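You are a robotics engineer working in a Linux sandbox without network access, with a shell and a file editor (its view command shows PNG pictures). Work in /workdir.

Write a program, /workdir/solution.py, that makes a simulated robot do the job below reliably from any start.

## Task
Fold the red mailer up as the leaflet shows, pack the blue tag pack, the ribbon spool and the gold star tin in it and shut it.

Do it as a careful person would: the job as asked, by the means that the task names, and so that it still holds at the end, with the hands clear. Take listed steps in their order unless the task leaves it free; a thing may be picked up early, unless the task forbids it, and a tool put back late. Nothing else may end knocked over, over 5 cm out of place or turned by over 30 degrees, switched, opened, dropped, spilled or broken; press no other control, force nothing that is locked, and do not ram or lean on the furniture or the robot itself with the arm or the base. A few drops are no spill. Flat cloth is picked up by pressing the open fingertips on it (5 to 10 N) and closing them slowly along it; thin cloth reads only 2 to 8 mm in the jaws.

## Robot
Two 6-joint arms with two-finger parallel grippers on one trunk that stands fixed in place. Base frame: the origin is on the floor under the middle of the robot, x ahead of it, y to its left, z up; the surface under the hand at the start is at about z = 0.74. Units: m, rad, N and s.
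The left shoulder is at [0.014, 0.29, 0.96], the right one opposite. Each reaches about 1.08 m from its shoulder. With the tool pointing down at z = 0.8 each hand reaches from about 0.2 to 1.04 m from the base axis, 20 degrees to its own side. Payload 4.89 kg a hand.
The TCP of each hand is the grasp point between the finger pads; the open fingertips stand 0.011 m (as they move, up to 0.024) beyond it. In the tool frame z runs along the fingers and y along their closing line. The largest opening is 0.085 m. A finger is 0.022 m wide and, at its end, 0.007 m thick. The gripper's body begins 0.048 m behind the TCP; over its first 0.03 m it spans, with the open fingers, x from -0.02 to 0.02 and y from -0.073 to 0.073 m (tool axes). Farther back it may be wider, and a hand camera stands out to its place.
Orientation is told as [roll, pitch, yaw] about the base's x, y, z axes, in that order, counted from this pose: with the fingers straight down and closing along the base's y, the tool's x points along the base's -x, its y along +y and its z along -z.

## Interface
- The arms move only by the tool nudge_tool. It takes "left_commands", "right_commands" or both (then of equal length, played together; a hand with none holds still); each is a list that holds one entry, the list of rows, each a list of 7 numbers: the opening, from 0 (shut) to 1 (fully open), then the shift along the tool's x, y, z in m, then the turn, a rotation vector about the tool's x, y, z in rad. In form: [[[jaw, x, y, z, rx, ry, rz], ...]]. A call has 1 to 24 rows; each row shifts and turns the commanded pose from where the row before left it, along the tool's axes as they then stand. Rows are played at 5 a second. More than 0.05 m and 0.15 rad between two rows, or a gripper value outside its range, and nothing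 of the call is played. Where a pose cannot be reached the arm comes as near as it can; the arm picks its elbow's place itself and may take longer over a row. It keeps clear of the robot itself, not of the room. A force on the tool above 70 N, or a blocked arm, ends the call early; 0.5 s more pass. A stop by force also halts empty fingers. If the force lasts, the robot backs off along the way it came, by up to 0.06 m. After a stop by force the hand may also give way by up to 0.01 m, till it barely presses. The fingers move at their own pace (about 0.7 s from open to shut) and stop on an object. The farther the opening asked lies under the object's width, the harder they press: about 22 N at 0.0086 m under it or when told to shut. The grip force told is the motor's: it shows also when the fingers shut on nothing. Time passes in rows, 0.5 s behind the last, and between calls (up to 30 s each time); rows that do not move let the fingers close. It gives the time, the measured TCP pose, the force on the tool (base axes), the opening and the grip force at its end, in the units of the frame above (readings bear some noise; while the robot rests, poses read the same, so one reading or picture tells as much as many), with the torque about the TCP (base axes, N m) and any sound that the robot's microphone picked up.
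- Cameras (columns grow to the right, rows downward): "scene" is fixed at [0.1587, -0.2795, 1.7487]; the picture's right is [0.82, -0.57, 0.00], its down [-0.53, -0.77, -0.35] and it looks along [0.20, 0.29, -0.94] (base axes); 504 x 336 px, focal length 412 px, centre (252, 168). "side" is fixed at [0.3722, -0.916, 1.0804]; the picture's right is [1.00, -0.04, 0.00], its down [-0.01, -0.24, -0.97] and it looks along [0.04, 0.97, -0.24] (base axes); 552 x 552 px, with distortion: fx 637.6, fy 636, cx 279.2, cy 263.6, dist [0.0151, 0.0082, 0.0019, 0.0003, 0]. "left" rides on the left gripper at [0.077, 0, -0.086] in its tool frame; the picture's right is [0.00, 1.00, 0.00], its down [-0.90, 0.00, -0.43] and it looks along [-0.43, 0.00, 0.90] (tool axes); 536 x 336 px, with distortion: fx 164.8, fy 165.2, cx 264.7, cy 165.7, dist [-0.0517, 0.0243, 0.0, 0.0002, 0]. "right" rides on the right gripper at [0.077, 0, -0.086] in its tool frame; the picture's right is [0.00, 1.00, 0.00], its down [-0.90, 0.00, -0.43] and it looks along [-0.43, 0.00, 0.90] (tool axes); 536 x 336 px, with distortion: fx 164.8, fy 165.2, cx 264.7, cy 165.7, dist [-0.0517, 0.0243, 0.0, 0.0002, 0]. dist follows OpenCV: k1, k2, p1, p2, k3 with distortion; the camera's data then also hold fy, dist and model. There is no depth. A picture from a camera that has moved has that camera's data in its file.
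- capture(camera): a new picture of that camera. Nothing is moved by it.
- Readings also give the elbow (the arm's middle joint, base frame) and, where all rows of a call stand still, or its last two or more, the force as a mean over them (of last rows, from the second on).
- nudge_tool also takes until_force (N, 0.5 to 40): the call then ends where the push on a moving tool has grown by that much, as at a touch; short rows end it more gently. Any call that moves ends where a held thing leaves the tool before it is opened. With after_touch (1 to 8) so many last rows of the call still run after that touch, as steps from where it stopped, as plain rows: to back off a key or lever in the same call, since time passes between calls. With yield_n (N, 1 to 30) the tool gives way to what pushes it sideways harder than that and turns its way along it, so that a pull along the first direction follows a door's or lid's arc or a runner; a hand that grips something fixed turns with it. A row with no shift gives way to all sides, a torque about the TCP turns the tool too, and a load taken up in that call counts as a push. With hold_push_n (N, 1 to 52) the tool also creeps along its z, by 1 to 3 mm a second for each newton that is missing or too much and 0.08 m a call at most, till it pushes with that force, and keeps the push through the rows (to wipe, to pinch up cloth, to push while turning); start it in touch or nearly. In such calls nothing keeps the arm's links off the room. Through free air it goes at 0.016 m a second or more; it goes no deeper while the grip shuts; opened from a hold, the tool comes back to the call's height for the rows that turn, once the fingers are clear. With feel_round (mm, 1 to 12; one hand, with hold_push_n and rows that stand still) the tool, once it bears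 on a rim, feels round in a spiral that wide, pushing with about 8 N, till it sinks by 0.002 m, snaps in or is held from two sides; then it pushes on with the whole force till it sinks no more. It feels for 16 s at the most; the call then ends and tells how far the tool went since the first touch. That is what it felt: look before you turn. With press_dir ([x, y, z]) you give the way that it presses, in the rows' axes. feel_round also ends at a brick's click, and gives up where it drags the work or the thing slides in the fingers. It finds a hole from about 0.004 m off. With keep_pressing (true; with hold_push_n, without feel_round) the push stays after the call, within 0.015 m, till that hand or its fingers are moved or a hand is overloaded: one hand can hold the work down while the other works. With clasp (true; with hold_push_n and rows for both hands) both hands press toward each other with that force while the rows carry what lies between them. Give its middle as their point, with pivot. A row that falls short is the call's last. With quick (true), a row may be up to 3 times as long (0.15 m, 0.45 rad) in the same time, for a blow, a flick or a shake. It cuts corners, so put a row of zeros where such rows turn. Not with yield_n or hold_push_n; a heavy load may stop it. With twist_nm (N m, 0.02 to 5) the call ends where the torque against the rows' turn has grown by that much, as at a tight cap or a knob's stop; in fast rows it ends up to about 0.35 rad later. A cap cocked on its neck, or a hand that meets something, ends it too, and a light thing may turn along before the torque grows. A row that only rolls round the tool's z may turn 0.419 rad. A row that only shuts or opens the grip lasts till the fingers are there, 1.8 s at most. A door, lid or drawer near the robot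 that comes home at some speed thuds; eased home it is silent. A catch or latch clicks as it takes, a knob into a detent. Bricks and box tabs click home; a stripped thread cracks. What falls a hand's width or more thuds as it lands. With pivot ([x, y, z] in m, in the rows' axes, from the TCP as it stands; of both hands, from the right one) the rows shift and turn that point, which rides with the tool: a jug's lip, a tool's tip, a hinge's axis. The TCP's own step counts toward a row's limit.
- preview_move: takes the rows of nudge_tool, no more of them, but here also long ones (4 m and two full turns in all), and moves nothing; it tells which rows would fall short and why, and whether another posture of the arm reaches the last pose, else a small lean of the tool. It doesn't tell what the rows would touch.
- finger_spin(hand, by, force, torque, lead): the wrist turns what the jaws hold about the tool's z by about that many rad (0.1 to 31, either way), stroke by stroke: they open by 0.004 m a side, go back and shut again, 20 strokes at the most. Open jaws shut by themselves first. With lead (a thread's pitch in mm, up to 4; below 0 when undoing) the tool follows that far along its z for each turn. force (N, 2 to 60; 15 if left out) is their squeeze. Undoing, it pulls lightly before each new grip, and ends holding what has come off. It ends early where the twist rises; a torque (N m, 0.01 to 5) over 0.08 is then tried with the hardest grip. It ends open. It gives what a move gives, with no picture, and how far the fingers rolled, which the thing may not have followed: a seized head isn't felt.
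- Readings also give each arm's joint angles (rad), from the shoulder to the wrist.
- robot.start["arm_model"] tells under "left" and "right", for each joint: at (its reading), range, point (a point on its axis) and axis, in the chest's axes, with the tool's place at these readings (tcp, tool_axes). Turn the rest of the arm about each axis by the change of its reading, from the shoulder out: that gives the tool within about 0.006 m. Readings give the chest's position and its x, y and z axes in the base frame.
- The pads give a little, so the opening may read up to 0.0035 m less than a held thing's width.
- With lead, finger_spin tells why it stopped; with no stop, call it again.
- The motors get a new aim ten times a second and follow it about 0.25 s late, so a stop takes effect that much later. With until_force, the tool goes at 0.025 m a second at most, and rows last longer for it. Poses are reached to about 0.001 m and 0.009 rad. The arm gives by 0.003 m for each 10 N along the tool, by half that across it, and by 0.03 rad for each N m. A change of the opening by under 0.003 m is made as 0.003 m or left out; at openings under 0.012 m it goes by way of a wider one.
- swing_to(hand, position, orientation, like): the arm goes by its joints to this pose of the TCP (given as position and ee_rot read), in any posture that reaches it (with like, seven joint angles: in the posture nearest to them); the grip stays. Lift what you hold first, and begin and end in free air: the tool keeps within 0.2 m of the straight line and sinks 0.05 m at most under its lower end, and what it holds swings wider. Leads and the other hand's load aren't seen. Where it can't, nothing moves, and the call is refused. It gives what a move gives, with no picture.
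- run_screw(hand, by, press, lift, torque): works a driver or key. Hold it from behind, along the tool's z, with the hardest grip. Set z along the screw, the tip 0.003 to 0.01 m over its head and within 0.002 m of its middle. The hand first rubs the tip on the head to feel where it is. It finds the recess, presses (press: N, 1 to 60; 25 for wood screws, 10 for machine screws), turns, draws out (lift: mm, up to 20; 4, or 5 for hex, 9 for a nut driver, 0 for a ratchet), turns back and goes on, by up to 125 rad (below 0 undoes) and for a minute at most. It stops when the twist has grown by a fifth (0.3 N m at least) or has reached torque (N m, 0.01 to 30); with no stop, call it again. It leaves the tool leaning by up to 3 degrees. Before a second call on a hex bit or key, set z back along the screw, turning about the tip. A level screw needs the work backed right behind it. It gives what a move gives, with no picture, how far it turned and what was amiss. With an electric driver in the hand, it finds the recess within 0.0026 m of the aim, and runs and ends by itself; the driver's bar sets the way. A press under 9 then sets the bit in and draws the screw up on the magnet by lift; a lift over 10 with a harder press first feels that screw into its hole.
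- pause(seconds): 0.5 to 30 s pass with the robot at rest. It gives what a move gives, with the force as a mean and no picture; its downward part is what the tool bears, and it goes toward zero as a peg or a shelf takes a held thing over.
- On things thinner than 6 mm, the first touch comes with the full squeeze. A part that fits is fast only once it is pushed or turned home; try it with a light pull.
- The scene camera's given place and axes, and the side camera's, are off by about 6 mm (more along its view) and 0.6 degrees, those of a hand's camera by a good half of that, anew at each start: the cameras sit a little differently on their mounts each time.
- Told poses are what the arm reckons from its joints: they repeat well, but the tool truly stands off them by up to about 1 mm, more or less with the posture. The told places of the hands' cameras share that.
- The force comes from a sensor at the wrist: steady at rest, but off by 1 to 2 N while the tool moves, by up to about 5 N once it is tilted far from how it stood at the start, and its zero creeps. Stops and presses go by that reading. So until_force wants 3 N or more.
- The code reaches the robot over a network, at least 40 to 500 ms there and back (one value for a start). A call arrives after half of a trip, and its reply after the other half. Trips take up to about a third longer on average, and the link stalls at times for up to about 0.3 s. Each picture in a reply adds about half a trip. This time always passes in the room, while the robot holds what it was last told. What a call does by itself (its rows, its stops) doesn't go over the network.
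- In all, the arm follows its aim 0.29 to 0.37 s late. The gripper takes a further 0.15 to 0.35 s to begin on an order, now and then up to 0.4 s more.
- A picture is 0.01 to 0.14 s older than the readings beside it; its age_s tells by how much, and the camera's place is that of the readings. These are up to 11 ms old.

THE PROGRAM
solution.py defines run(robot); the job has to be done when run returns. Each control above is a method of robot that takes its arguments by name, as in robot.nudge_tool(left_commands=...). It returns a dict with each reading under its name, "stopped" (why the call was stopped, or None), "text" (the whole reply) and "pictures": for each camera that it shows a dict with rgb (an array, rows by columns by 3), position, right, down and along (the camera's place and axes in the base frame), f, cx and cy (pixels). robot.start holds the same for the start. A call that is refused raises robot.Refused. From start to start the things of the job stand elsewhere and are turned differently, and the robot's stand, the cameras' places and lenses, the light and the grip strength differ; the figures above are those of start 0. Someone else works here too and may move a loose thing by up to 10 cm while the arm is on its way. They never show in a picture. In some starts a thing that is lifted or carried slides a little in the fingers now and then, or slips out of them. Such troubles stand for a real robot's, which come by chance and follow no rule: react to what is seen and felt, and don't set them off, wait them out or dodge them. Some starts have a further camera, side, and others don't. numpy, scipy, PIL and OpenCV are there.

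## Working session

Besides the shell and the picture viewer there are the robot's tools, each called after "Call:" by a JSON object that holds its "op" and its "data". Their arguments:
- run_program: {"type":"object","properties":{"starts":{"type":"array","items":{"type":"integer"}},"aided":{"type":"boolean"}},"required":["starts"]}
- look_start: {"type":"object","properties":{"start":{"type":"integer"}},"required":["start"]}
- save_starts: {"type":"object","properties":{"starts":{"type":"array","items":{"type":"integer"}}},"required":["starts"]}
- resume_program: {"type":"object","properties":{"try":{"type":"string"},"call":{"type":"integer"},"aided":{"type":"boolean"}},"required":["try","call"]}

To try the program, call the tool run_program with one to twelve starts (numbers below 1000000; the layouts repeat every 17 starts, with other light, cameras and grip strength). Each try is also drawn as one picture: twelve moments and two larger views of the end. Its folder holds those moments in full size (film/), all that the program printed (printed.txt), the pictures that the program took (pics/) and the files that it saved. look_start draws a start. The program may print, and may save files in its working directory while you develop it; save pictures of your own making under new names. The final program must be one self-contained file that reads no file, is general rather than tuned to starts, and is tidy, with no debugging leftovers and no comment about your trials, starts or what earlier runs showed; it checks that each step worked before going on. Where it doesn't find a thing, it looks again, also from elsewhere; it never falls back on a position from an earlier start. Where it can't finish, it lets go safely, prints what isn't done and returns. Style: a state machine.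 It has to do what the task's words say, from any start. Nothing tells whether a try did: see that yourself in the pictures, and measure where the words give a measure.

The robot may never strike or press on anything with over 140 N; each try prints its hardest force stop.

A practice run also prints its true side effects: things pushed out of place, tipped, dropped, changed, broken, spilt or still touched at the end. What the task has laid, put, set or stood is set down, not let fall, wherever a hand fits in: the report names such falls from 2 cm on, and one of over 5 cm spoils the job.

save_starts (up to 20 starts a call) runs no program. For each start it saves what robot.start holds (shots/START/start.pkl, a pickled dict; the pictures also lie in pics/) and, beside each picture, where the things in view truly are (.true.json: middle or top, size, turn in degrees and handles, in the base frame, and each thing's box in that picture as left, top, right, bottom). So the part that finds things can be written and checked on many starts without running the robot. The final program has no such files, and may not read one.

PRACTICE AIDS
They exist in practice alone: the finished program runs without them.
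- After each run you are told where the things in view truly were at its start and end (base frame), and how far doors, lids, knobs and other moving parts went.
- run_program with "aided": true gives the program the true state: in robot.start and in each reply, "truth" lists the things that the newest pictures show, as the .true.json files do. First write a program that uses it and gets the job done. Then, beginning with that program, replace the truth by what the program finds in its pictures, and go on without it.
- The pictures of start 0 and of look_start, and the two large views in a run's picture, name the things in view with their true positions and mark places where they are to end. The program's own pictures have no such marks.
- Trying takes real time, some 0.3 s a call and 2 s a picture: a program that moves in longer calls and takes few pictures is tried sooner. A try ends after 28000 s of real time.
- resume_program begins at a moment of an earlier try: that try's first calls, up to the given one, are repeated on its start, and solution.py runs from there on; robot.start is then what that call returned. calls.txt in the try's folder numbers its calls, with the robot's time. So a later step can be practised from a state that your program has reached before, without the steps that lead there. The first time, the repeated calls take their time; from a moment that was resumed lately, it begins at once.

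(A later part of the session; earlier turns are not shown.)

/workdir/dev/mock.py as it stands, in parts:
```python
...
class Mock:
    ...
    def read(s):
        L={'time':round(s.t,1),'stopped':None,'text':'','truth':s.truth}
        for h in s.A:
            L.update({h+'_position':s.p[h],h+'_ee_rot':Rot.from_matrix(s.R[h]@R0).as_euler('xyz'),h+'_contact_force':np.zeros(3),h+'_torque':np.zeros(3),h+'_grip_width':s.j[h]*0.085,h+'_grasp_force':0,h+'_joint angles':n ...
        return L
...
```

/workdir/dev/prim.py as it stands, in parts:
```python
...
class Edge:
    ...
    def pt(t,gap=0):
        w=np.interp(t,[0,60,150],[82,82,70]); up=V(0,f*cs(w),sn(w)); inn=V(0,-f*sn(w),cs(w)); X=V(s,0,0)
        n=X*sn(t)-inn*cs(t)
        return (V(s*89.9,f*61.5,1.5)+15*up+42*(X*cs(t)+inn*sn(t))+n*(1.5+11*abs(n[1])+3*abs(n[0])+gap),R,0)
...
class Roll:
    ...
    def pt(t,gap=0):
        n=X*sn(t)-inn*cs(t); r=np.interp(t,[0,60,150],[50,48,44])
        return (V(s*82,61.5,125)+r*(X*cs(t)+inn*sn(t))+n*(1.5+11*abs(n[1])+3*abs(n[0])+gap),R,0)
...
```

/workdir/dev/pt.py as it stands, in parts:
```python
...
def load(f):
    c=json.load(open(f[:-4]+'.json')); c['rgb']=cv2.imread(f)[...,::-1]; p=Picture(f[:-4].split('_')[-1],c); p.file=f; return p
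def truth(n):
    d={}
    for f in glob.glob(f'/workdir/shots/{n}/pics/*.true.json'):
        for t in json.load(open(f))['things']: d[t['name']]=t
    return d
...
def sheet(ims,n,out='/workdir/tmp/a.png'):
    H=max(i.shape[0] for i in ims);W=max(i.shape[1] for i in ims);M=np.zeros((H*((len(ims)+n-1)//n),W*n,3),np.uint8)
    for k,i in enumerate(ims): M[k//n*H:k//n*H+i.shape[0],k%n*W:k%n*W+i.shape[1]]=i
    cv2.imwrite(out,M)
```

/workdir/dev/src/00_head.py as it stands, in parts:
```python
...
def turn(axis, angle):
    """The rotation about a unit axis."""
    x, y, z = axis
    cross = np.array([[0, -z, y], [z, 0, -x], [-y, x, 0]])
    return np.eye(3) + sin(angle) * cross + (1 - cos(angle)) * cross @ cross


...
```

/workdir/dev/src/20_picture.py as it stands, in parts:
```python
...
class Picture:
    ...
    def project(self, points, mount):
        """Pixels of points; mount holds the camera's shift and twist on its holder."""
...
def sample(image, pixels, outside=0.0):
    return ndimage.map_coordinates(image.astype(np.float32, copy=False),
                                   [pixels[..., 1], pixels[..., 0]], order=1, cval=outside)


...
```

View /workdir/tmp/a.png

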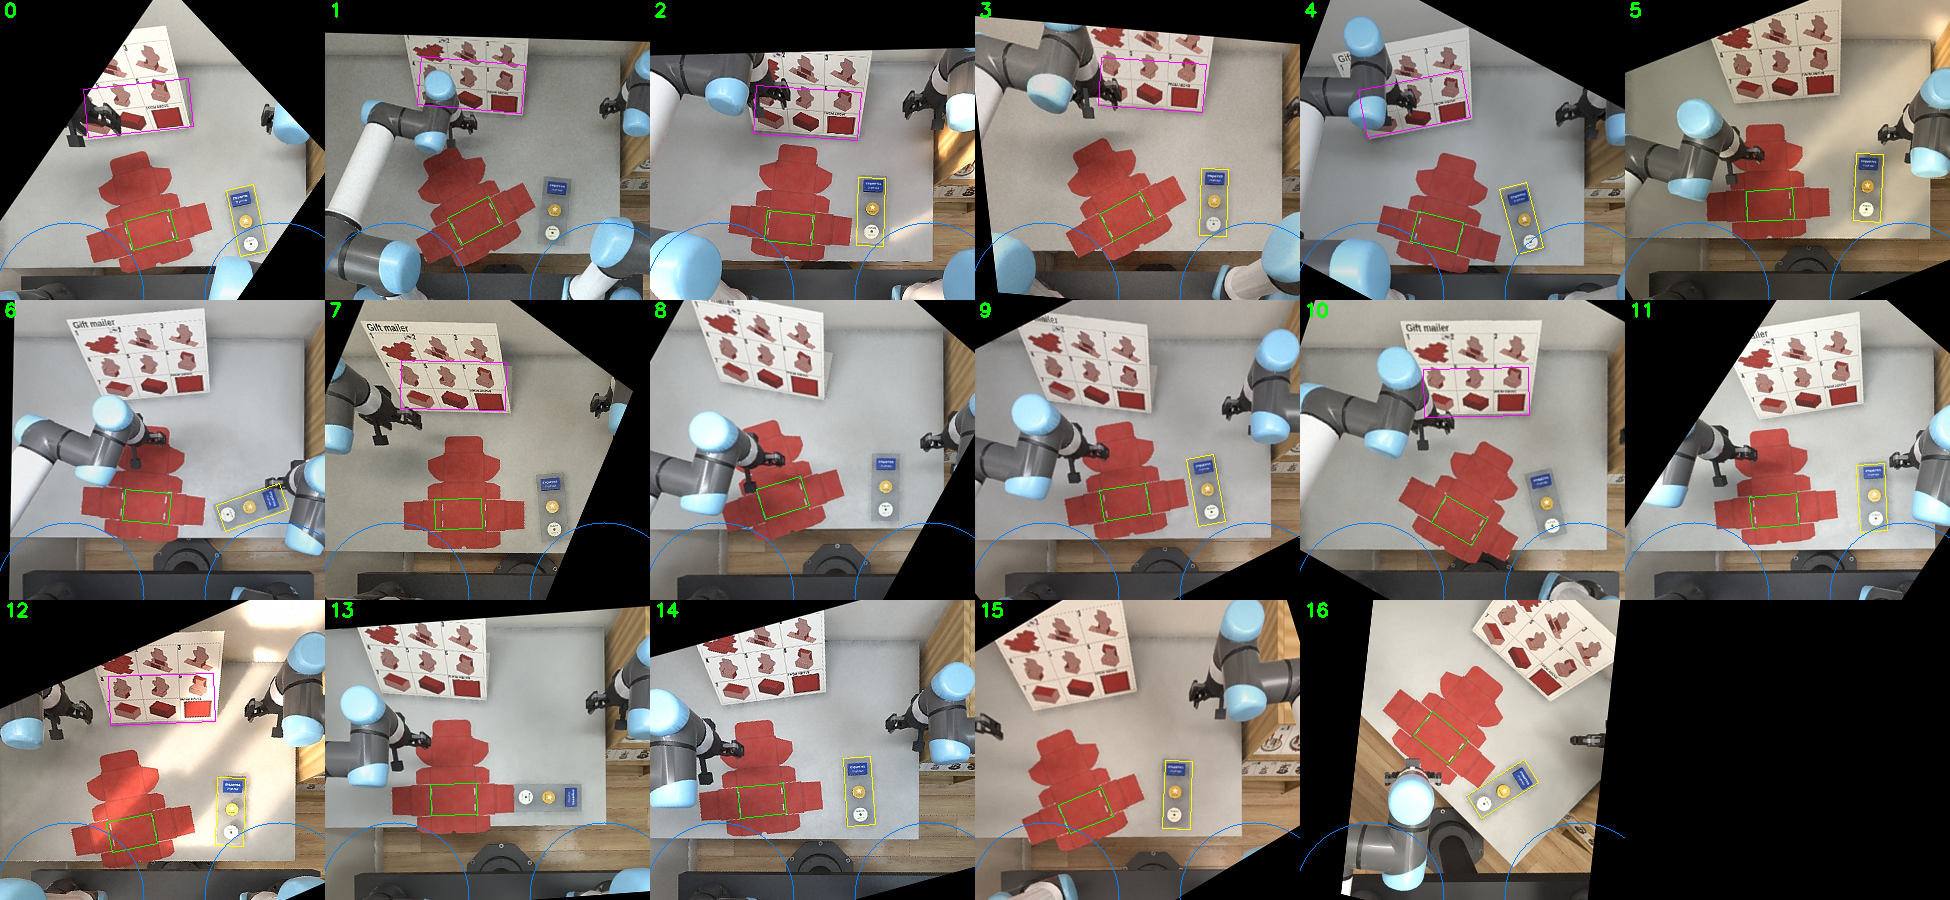

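```bash
cd /workdir && grep -h " L[0-9][0-9]\.[0-9]" runs/0{18,19,20,21,22,23,24,25,26,27,28,29,30,31,32}*/printed.txt | cut -c1-150; echo; cut -c1-170 runs/026*/printed.txt | head -40; python3 - <<'E'
exec(open('/workdir/dev/pt.py').read())
ims=[]
for n in (0,1,4,6,8,12,13,15,16):
    d=truth(n)
    for c,sc in (('scene',1),('right',1)):
        p=load(f'shots/{n}/pics/000_{c}.png'); im=cv2.imread(p.file)
        t=vec(*d['gold star tin']['centre'])*1e3-TABLE
        u,v=p.project(t,np.zeros(7)).astype(int); im=cv2.copyMakeBorder(im,200,200,200,200,0)
        u=int(np.clip(u,-100,600));v=int(np.clip(v,-100,450))
        ims.append(cv2.resize(im[v+140:v+260,u+140:u+260],None,fx=2,fy=2,interpolation=cv2.INTER_CUBIC))
sheet(ims,6)
E
```

```text
#8 tuck L66.9 t=15.5 |l -15.7,277.5,56.6 e-0.7,5.8,6.5 F-2.1,12.5,11.9 w26.2  >> tuck=55 @1,0,2 y-80
#38 front L77.0 t=78.2 |r 35.0,-87.0,61.7 e0.0,-3.1,3.4 F2.7,-9.9,8.0 w25.3  >> F=54 B=75 lid=1 RBe=-1 LBe=-1 @-1,3,1 y-89
#82 inner L69.6 t=189.1 |l -198.2,0.3,59.7 e-4.9,0.3,6.3 F-13.6,-2.8,14.7 w27.5  >> F=72 B=68 RBe=84 LBe=87 RFe=91 LFe=89 Lt=2 Li=52 @2,1,1 y-89
#88 inner L74.2 t=201.5 |l -199.4,-0.1,60.9 e-3.7,-0.1,3.4 F-10.2,-0.7,11.1 w26.9  >> F=79 B=76 RBe=84 LBe=87 RFe=92 LFe=89 Lt=7 Li=48 @0,1,1 y-89
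#132 inner L74.5 t=282.4 |r 199.5,1.9,62.6 e3.6,1.9,4.4 F8.7,0.8,9.8 w26.9  >> F=88 B=91 Rw=2 LBe=90 LFe=90 Rt=8 Ri=49 Lo=90 Lt=87 Li=92 @2,4,1 y-95

#44 free t=96.2 |r 34.4,-55.1,100.0 e-0.6,-0.1,0.6 F-0.0,-0.2,-0.1 w17.3  >> F=79 B=75 lid=1 Rw=1 RBe=-1 LBe=-1 @-1,3,1 y-89
#45 pause t=106.8  >> 
#46 over t=109.1 |r 34.8,-10.4,47.0 e-0.2,-0.5,1.4 F-1.0,-2.1,1.5 w17.6  >> F=133 B=75 lid=1 Rw=1 RBe=-1 LBe=-1 @-1,3,1 y-89
#47 pause t=139.6  >> 
#48 free t=142.4 |r 34.8,-55.1,100.0 e-0.2,-0.1,0.6 F-0.2,-0.6,-0.4 w17.3  >> F=79 B=75 lid=1 Rw=1 RBe=-1 LBe=-1 @-1,3,1 y-89
#49 over t=144.7 |r 34.4,-7.0,42.9 e-0.6,-1.2,2.0 F-0.4,-4.5,4.7 w17.6  >> F=138 B=75 lid=1 Rw=1 RBe=-1 LBe=-1 RFe=-6 LFe=-6 @-1,3,1 y-89
#50 pause t=175.2  >> F=138 B=75 lid=1 Rw=1 RBe=-1 LBe=-1 RFe=-7 LFe=-7 @-1,3,1 y-89
#51 free t=177.9 |r 34.1,-55.2,100.2 e-0.9,-0.2,0.8 F0.4,0.2,-0.4 w17.3  >> F=82 B=75 lid=1 Rw=1 RBe=-1 LBe=-1 RFe=-1 LFe=-1 @-1,3,1 y-89
#52 pause t=188.4  >> 
#53 pull t=189.7 |r 35.1,-89.3,60.4 e0.1,-0.1,7.7 F5.5,-2.5,14.9 w17.6  >> F=78 B=75 lid=1 Rw=1 RBe=-1 LBe=-1 RFe=-1 LFe=-1 @-1,3,1 y-89
#54 free t=191.5 |r 34.7,-90.4,92.6 e-0.3,0.1,0.6 F-0.3,0.2,0.3 w17.3  >> F=82 B=75 lid=1 Rw=1 RBe=-1 LBe=-1 RFe=-1 LFe=-1 @-1,3,1 y-89
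#55 push t=192.8 |r 34.5,-52.5,64.7 e-0.5,0.4,0.3 F0.2,-1.0,0.9 w17.3  >> F=106 B=75 lid=1 RBe=-1 LBe=-1 RFe=-1 LFe=-1 @-1,3,1 y-89
#56 free t=194.4 |r 35.0,-63.2,99.8 e-0.0,0.0,0.9 F0.0,0.4,0.0 w17.3  >> F=82 B=75 lid=1 Rw=1 RBe=-1 LBe=-1 RFe=-1 LFe=-1 @-1,3,1 y-89
```

View /workdir/tmp/a.png

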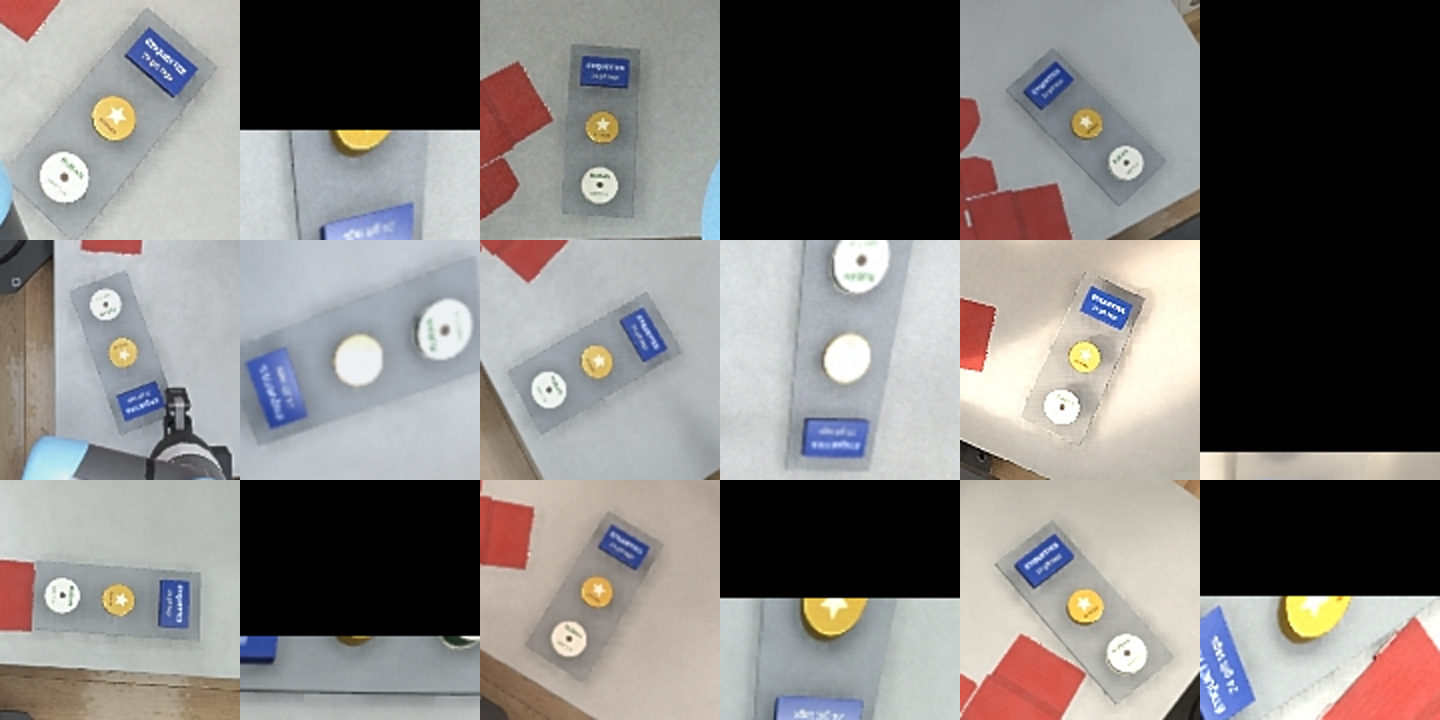

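```bash
cd /workdir && cut -c1-190 runs/025*/printed.txt | tail -14; python3 - <<'E'
exec(open('/workdir/dev/pt.py').read())
for n in (0,1,4,6,8,12,13,15,16):
    d=truth(n); s=f'{n}'
    for c in ('scene','right'):
        p=load(f'shots/{n}/pics/000_{c}.png')
        for k,off in (('blue tag pack',(0,17)),('gold star tin',(18,0)),('ribbon spool',(16,0))):
            t=vec(*d[k]['centre'])*1e3-TABLE; t[2]=24
            A=turn(Z,d[k]['yaw']); pts=np.array([t+A@turn(Z,a)@vec(*off,0) for a in ((0,180) if 'pack' in k else range(0,360,45))])
            px=p.project(pts,np.zeros(7)); s+=' '+str(np.median([[*sample(p.tone[...,i],px)] for i in range(3)],axis=1))
        s+=' |'
    print(s)
for k in ('blue tag pack','gold star tin','ribbon spool','goods board'): print(truth(0)[k])
E
```

```text
#49 free t=150.3 |r 34.4,-77.6,59.9 e-0.6,-0.2,0.4 F-0.0,-0.1,0.6 w17.3  >> F=77 B=75 lid=1 RBe=-1 LBe=-1 @-1,3,1 y-89
#50 over148 t=152.1 |r 34.7,-4.8,41.1 e-0.3,-1.3,3.6 F0.7,-6.3,7.5 w17.9  >> F=141 B=75 lid=1 Rw=1 RBe=-1 LBe=-1 RFe=-11 LFe=-11 @-1,3,1 y-89
#51 pause t=155.7  >> F=142 B=75 lid=1 Rw=1 RBe=-1 LBe=-1 RFe=-14 LFe=-14 @-1,3,1 y-89
>> 
#53 free t=157.4 |r 34.9,-77.4,59.6 e-0.1,-0.0,0.1 F0.3,0.3,0.2 w17.3  >> F=77 B=75 lid=1 RBe=-1 LBe=-1 @-1,3,1 y-89
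#54 over158 t=159.2 |r 34.4,-1.7,36.2 e-0.6,-3.3,7.9 F2.0,-9.5,16.4 w17.9  >> F=146 B=75 lid=1 Rw=1 RBe=-1 LBe=-1 RFe=-24 LFe=-24 @-1,3,1 y-89
#55 pause t=162.8  >> F=151 B=75 lid=1 Rw=1 RBe=-1 LBe=-1 RFe=-44 LFe=-44 @-1,3,1 y-89
>> 
#57 free t=164.5 |r 34.8,-77.6,60.4 e-0.2,-0.2,0.9 F0.6,0.5,0.4 w17.3  >> F=77 B=75 lid=1 RBe=-1 LBe=-1 RFe=-19 LFe=-19 @-1,3,1 y-89
#58 over168 t=166.4 |r 34.4,1.7,27.3 e-0.6,-3.1,8.9 F3.0,-10.1,14.8 w17.9  >> F=157 B=75 lid=1 Rw=1 RBe=-1 LBe=-1 RFe=-59 LFe=-59 @-1,3,1 y-89
#59 pause t=169.9  >> F=160 B=75 lid=1 Rw=1 RBe=-1 LBe=-1 RFe=-74 LFe=-74 @-1,3,1 y-89
>> 
#61 free t=171.9 |r 35.0,-78.1,60.3 e-0.0,-0.7,0.8 F0.6,0.5,0.6 w17.3  >> F=94 B=75 lid=1 RBe=-1 LBe=-1 RFe=-39 LFe=-39 @-1,3,1 y-89
#62 pause t=192.4  >> 
0 [0.44 0.53 0.89] [1.23 1.05 0.69] [1.39 1.4  1.41] | [1.   1.06 1.22] [0. 0. 0.] [0. 0. 0.] |
1 [0.73 0.82 1.08] [1.34 1.13 0.66] [1.61 1.66 1.64] | [0.22 0.27 0.48] [0. 0. 0.] [0. 0. 0.] |
4 [0.65 0.76 1.04] [1.22 1.06 0.55] [1.53 1.56 1.53] | [0.2  0.26 0.47] [0. 0. 0.] [0. 0. 0.] |
6 [0.6  0.71 0.96] [1.13 1.09 0.91] [1.18 1.22 1.17] | [0.66 0.78 1.16] [1.53 1.55 1.49] [1.5  1.55 1.53] |
8 [0.74 0.82 1.06] [1.25 1.07 0.73] [1.42 1.45 1.43] | [0.52 0.63 1.03] [1.36 1.38 1.4 ] [1.37 1.38 1.41] |
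12 [1.14 1.22 1.53] [1.67 1.63 1.  ] [1.68 1.7  1.83] | [0.6  0.75 1.26] [0. 0. 0.] [0. 0. 0.] |
13 [0.72 0.85 1.16] [1.36 1.22 0.74] [1.56 1.65 1.7 ] | [0. 0. 0.] [0. 0. 0.] [0. 0. 0.] |
15 [0.58 0.67 0.98] [1.06 0.92 0.71] [1.18 1.16 1.13] | [1.02 1.05 1.2 ] [0. 0. 0.] [0. 0. 0.] |
16 [0.65 0.73 0.98] [1.22 1.05 0.57] [1.3  1.34 1.39] | [0.56 0.68 1.06] [0.5  0.49 0.25] [0. 0. 0.] |
{'name': 'blue tag pack', 'centre': [0.455, -0.27, 0.756], 'size': [0.075, 0.045, 0.016], 'yaw': -78.0, 'tilt': 0, 'foot_top_z': [0.748, 0.764], 'box': [57, 55, 114, 90]}
{'name': 'gold star tin', 'centre': [0.367, -0.289, 0.756], 'size': [0.05, 0.05, 0.016], 'yaw': -78.0, 'tilt': 0, 'foot_top_z': [0.748, 0.764], 'box': [13, -16, 72, 36]}
{'name': 'ribbon spool', 'centre': [0.279, -0.308, 0.756], 'size': [0.054, 0.054, 0.016], 'yaw': -78.0, 'tilt': 0, 'foot_top_z': [0.748, 0.764], 'box': [-118, -148, 13, -46]}
{'name': 'goods board', 'centre': [0.367, -0.289, 0.744], 'size': [0.11, 0.27, 0.008], 'yaw': -78.0, 'tilt': 0, 'foot_top_z': [0.74, 0.748], 'box': [-141, -157, 128, 102]}
```

```bash
cd /workdir && cut -c1-210 runs/038*/printed.txt | sed 's/ Ro=.*Li=[0-9]*//; s/RBe.*LFe=[0-9]*//' | grep -v '^>> *$' | head -40; echo; cut -c1-230 runs/032*/printed.txt | sed 's/RBe.*LFe=[0-9]*//' | grep -v '^>> *$' | tail -22; grep -h "preview" runs/*/calls.txt | head -3
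```

```text
#206 pinch t=438.7 |r 19.8,54.3,237.1 e-0.2,0.5,-0.3 F1.6,0.1,2.6 w2.9  >> F=90 B=90 lid=1 tuck=10 Rw=96 Lw=95 Rt=93 Ri=86 Lo=90 Lt=88 Li=92 @0,1,2 y-91
#207 f55 t=440.6 |r 20.2,24.6,219.7 e0.2,-0.8,0.4 F0.2,-1.0,4.8 w2.9  >> F=90 B=90 lid=2 tuck=54 Rw=96 Lw=95 Rt=93 Ri=86 Lo=90 Lt=88 Li=92 @0,1,2 y-91
#208 flap t=442.8 |r 20.4,17.2,195.6 e0.4,-0.4,0.1 F2.2,-1.8,4.3 w2.9  >> F=90 B=89 lid=2 tuck=87 Rw=96 Lw=95 Rt=93 Ri=86 Lo=90 Lt=88 Li=92 @0,1,2 y-91
>> F=90 B=89 lid=2 tuck=87 Rw=96 Lw=95 LBe=90 Rt=93 Lo=90 Lt=88 Li=92 @0,1,2 y-91
#210 free t=446.4 |r 19.3,-6.7,258.2 e-0.7,0.1,-1.8 F0.2,0.4,-0.1 w33.9  >> F=90 B=89 lid=1 tuck=45 Rw=96 Lw=95 LBe=90 Rt=93 Lo=90 Lt=88 Li=92 @0,1,2 y-91
#213 f80 t=450.4 |r 9.7,42.1,208.7 e-0.3,0.1,-0.1 F0.4,-1.0,3.1 w54.1  >> F=90 B=90 lid=5 tuck=72 Rw=96 Lw=95 LBe=90 Rt=93 Lo=90 Lt=88 Li=92 @0,1,1 y-91
#214 f107 t=451.6 |r 9.7,47.6,187.4 e-0.3,-0.3,0.5 F-1.3,-1.9,4.0 w54.4  >> F=90 B=90 lid=2 tuck=104 Rw=96 Lw=95 LBe=90 Rt=93 Lo=90 Lt=88 Li=92 @0,1,1 y-91
>> F=90 B=90 lid=2 tuck=104 Rw=96 Lw=95 Rt=93 Ri=86 Lo=90 Lt=88 Li=92 @0,1,1 y-91
#216 l20 t=453.6 |r 9.8,3.9,170.6 e-0.2,0.6,0.5 F0.2,0.4,4.0 w40.3  >> F=90 B=91 lid=20 tuck=106 Rw=96 Lw=95 Rt=93 Ri=86 Lo=90 Lt=88 Li=92 @0,1,1 y-91
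#218 l50 t=456.4 |r 10.1,-22.8,125.5 e0.1,-0.4,1.7 F-0.1,-2.6,6.0 w45.4  >> F=90 lid=50 tuck=107 Rw=96 Lw=95 @0,1,1 y-91
#220 l60 t=458.2 |r 9.6,-26.5,113.9 e-0.4,-0.5,1.0 F-1.6,-2.8,4.9 w46.4  >> F=90 lid=58 tuck=107 Rw=96 Lw=95 @0,1,1 y-91
#221 l68 t=459.4 |r 9.8,-30.5,103.5 e-0.2,-0.2,1.3 F-0.1,-3.0,5.2 w46.1  >> F=90 lid=67 tuck=104 Rw=96 Lw=95 @0,1,1 y-91
#223 l85 t=461.1 |r 10.0,-61.0,93.2 e0.0,1.0,0.3 F-0.3,1.3,2.2 w60.8  >> F=89 lid=84 tuck=95 Rw=96 Lw=95 @0,1,1 y-91
#225 shut t=462.8 |r 10.1,-59.1,79.1 e0.1,3.1,4.3 F0.5,2.5,11.0 w61.4  >> F=89 lid=91 tuck=88 Rw=96 Lw=95 @0,1,1 y-91
#227 pause t=471.5  >> 
#228 free t=472.9 |r 110.5,-61.4,173.8 e0.5,0.7,-1.0 F-0.5,-0.5,1.1 w60.5  >> F=89 B=91 lid=91 tuck=88 Rw=96 Lw=95 @0,1,2 y-91
#230  t=476.3 |l -200.5,-29.8,199.8 e-0.5,0.2,-0.2 F-1.0,0.8,0.2  >> F=89 lid=91 tuck=88 Rw=96 Lw=95 @0,1,1 y-91
#231 pause t=496.8  >> 
>> F=89 B=91 lid=91 tuck=88 Rw=96 Lw=95 @0,1,1 y-91

#136 outer t=292.4 |r 101.3,2.8,113.7 e2.6,2.8,0.9 F2.8,3.9,-2.9 w3.2  >> F=88 B=90 Rw=2  Ro=85 Rt=-4 Ri=9 Lo=90 Lt=87 Li=92 @2,4,1 y-95
#137 let t=295.7 |r 179.5,0.6,138.2 e0.8,0.6,0.6 F-0.8,-0.0,-0.2 w30.1  >> F=88 B=90 Rw=2 Lw=-1 LFe=90 Rt=1 Ri=26 Lo=90 Lt=87 Li=92 @2,4,1 y-95
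#138 out t=297.4 |r 224.6,0.2,52.7 e1.3,0.2,0.9 F-2.5,0.4,0.5 w64.0  >> F=88 B=90 Lw=-1 LFe=90 Ro=41 Rt=1 Ri=26 Lo=90 Lt=87 Li=92 @2,4,1 y-95
#139 in t=299.6 |r 119.0,0.6,62.1 e0.6,0.6,0.4 F-1.1,-0.1,0.2 w64.0  >> F=88 Rw=2  Ro=86 Rt=1 Ri=26 Lo=90 Lt=87 Li=92 @2,4,1 y-95
#140 outer t=301.6 |r 79.9,0.8,86.0 e1.1,0.8,1.1 F-1.5,-0.1,1.1 w61.1  >> F=88 Rw=2  Ro=90 Rt=7 Ri=40 Lo=90 Lt=87 Li=92 @2,4,1 y-95
#141 r122 t=303.9 |r 76.9,20.9,60.7 e1.2,0.9,1.3 F-1.3,0.2,3.2 w42.9  >> F=88 Rw=2  Ro=90 Rt=12 Ri=106 Lo=90 Lt=87 Li=92 @2,5,1 y-95
#142 r171 t=306.4 |r 87.3,20.9,34.1 e0.3,0.9,4.0 F-1.6,0.9,8.1 w18.9  >> F=88 B=90  Ro=90 Rt=38 Ri=129 Lo=90 Lt=87 Li=92 @2,5,1 y-95
#143 squeeze t=309.2 |r 92.1,20.7,29.8 e2.1,0.7,3.8 F2.5,-2.5,7.8 w9.3  >> F=88 B=90  Ro=90 Rt=58 Ri=121 Lo=90 Lt=87 Li=92 @2,5,1 y-95
#144 press45 t=312.3 |r 91.9,20.9,29.5 e0.0,0.0,0.0 F11.9,-8.5,45.7 w9.3  >> F=88 B=90  Ro=90 Rt=61 Ri=119 Lo=90 Lt=87 Li=92 @2,5,1 y-95
#145 open t=314.6 |r 88.4,17.4,12.9 e0.0,0.0,0.0 F3.5,-14.4,45.9 w17.3  heard: click, click >> F=88 B=90  Ro=90 Rt=94 Ri=86 Lo=90 Lt=87 Li=92 @2,5,1 y-95
#147 free t=317.3 |r 90.1,17.5,113.9 e1.7,0.1,-8.9 F0.1,-0.5,0.1 w30.1  >> F=88 B=90 Rw=2  Ro=90 Rt=93 Ri=86 Lo=90 Lt=87 Li=92 @2,5,1 y-95
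>> Rw=2 Lw=-1  Ro=90 Rt=93 Ri=86 Lo=90 Lt=87 Li=92 @1,5,1 y-95
14 23.2 s preview_move
15 23.2 s preview_move
16 23.3 s preview_move
```

```bash
cd /workdir && d=$(dirname $(grep -l preview runs/*/calls.txt | head -1)); echo $d; grep -n "preview" $d/solution.py | cut -c1-250; cut -c1-420 $d/printed.txt | tail -12; grep -h "SHORT\|Refused\|would meet" runs/*/printed.txt | cut -c1-330 | sort -u | head -8; grep -h "force\|blocked" runs/*/printed.txt | grep -i "stop" | cut -c100-420 | head -6
```

```text
runs/017_start9
147:        L=b.call('preview_move',**{h+'_commands':[[[0,*(b.R[h].T@(P-b.p[h])),*Rot.from_matrix(b.R[h].T@RR).as_rotvec()]]]})
#21 2 t=29.4 |l 0.7,0.6,2.5 e0.7,0.6,0.5 F-0.3,0.7,1.6 |r 262.2,0.2,1.7 e0.2,0.2,2.7 F0.4,-1.4,6.7  >>  @0,0,1 y-80
#22 1 t=30.2 |l 0.7,0.6,2.4 e0.7,0.6,1.4 F-0.6,0.4,2.9 |r 262.1,0.2,1.7 e0.1,0.2,3.7 F0.9,-1.9,9.1  >> 
#23 0 t=31.1 |l 0.7,0.7,2.4 e0.7,0.7,2.4 F-1.0,0.2,5.6 |r 262.1,0.3,1.7 e0.1,0.3,4.7 F0.6,-2.2,11.6  >> 
#24 -2 t=31.9 |l 0.7,0.7,2.3 e0.7,0.7,4.3 F-1.7,-0.7,10.7 |r 262.2,0.3,1.6 e0.2,0.3,6.6 F0.8,-3.1,16.9  >> 
#25 -4 t=32.8 |l 0.7,0.7,2.2 e0.7,0.7,6.2 F-2.5,-1.6,16.4 |r 262.2,0.2,1.6 e0.2,0.2,8.6 F0.9,-4.2,21.5  >> 
#26 -7 t=33.6 |l 0.7,0.6,2.1 e0.7,0.6,9.1 F-3.9,-3.0,23.8 |r 260.6,0.4,0.6 e-1.4,0.4,10.6 F-4.3,-5.9,27.5  >> 
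#27 -10 t=34.5 |l 0.7,0.7,2.0 e0.7,0.7,12.0 F-4.8,-4.5,32.1 |r 259.9,0.6,-0.2 e-2.1,0.6,12.8 F-7.8,-4.3,31.6  >> 
#28  t=35.4 |r 262.4,-0.2,1.6 e0.4,-0.2,2.1 F-0.9,0.6,4.9  >> 
#29 push t=36.2 |r 247.8,-0.6,0.3 e2.8,-0.6,0.8 F9.6,-0.6,4.2  >> 
#30 p t=37.8 |l 0.7,0.7,2.0 e0.7,0.7,12.0 F-5.8,-5.4,32.7 |r 246.2,-0.3,2.2 e1.2,-0.3,2.7 F4.8,-0.6,8.1  >> 
#31 p t=39.3 |l 0.7,0.7,2.0 e0.7,0.7,12.0 F-6.0,-5.2,32.4 |r 246.2,-0.3,2.2 e1.2,-0.3,2.7 F4.9,-0.4,8.2  >> 
#32 p t=40.9 |l 0.7,0.7,2.0 e0.7,0.7,12.0 F-6.0,-5.2,32.3 |r 246.1,-0.3,2.2 e1.1,-0.3,2.7 F4.7,-0.6,8.0  >> 
(-35, -110, 5) {'stopped': None, 'left hand would fall short': "row 1 (row 1: the arm would meet the robot's body; short by 0.06 m and 0.0 rad; no clear posture reaches the last pose from here; it does with the tool turned by [-0.209, 0.105, -0.122] rad about the base axes)"} left hand would fall short: row 1 (row 1: the arm wou
SHORT left hand out of reach, approached as far as the arm can: row 2 (row 2: the arm would meet the other arm; short by 0.024 m and 0.0 rad)
SHORT right hand out of reach, approached as far as the arm can: row 1 (row 1: the arm would meet the other arm; short by 0.005 m and 0.0 rad)
SHORT right hand out of reach, approached as far as the arm can: row 1 (row 1: the arm would meet the other arm; short by 0.029 m and 0.0 rad)
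SHORT right hand out of reach, approached as far as the arm can: row 1 (row 1: the arm would meet the other arm; short by 0.03 m and 0.0 rad)
SHORT right hand out of reach, approached as far as the arm can: row 1 (row 1: the arm would meet the other arm; short by 0.038 m and 0.0 rad)
SHORT right hand out of reach, approached as far as the arm can: row 19 (row 19: the arm would meet the other arm; short by 0.02 m and 0.14 rad)
left hand out of reach, approached as far as the arm can: row 1 (row 1: the arm would meet the rob
orque', 'left_grip_width', 'left_grasp_force', 'left_joint angles', 'left_elbow', 'right_position', 'right_ee_rot', 'right_contact_force', 'right_torque', 'right_grip_width', 'right_grasp_force', 'right_joint angles', 'right_elbow', "left joints allow a turn about the tool's z of", 'chest position', 'chest axes', 'truth
: the force on the tool changed by as much as was asked; the commanded pose now lies on the row's line, as far along as the tool got 
d pose now lies on the row's line, as far along as the tool got
 force on the tool changed by as much as was asked; the commanded pose now lies on the row's line, as far along as the tool got 
): the force on the tool changed by as much as was asked; the commanded pose now lies on the row's line, as far along as the tool got 
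e force on the tool changed by as much as was asked; the commanded pose now lies on the row's line, as far along as the tool got 
```

```bash
cd /workdir && grep -n "'stopped'" runs/017_start9/printed.txt | cut -c1-300 | head -5; sed -n 140,150p runs/017_start9/solution.py | cut -c1-260; grep -h "left the tool" runs/*/printed.txt | cut -c100-400 | head -2; grep -h -o "left joints allow.*" runs/*/printed.txt | head -2 | cut -c1-200; python3 -c "
import pickle;s=pickle.load(open('/workdir/shots/0/start.pkl','rb'));print(s.keys());print({k:(v if k!='rgb' else v.shape) for k,v in s['pictures']['left'].items()})"
```

```text
14:(-35, -110, 5) {'stopped': None, 'left hand would fall short': "row 1 (row 1: the arm would meet the robot's body; short by 0.06 m and 0.0 rad; no clear posture reaches the last pose from here; it does with the tool turned by [-0.209, 0.105, -0.122] rad about the base axes)"} left hand would fall
15:(-250, 0, 5) {'stopped': None, 'every row is in reach': ''} every row is in reach
def run(robot):
    b=Bot(robot,(16,12))
    q=lambda h:np.round(b.last[h+'_joint angles'],2)
    print(q('left'))
    L=b.move(left=((-35,-110,20),),tag='down'); print(L['text'][:400]); print(q('left')); b.sync('left')
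    def pv(h,p,R):
        P,RR=b.world(p,R,0)
        L=b.call('preview_move',**{h+'_commands':[[[0,*(b.R[h].T@(P-b.p[h])),*Rot.from_matrix(b.R[h].T@RR).as_rotvec()]]]})
        print(p,{k:v for k,v in L.items() if k not in('truth','pictures','text')} if b.n<16 else '',L['text'][:420].replace('\n',' | '))
    pv('left',(-35,-110,5),lean(-1,40))
    pv('left',(-250,0,5),DOWN)
e held thing left the tool; the commanded pose is now the measured one >> F=72 B=68 RBe=84 LBe=87 RFe=91 LFe=89 Lo=78 Lt=28 Li=66 @-1,2,1 y-89
the held thing left the tool; the commanded pose is now the measured one >> F=76 B=69 RBe=84 LBe=93 RFe=91 LFe=87 Lo=45 Lt=24 Li=93 @-1,2,1 y-89
left joints allow a turn about the tool's z of: [3.491, -2.443]
left joints allow a turn about the tool's z of", 'chest position', 'chest axes', 'truth', 'pictures']) dict_keys([])
dict_keys(['stopped', 'text', 'time', 'left_position', 'left_ee_rot', 'left_contact_force', 'left_torque', 'left_grip_width', 'left_grasp_force', 'left_joint angles', 'left_elbow', 'right_position', 'right_ee_rot', 'right_contact_force', 'right_torque', 'right_grip_width', 'right_grasp_force', 'right_joint angles', 'right_elbow', 'chest position', 'chest axes', 'pictures', 'arm_model'])
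{'position': array([0.4744, 0.1028, 1.1543]), 'right': array([-0.0022,  1.    , -0.0028]), 'down': array([0.9043, 0.0032, 0.4268]), 'along': array([ 0.4269, -0.0016, -0.9043]), 'f': 164.8, 'cx': 264.7, 'cy': 165.7, 'fy': 165.2, 'dist': array([-0.0517,  0.0243,  0.    ,  0.0002,  0.    ]), 'model': 'radial', 'age_s': 0.024, 'rgb': (336, 536, 3)}
```

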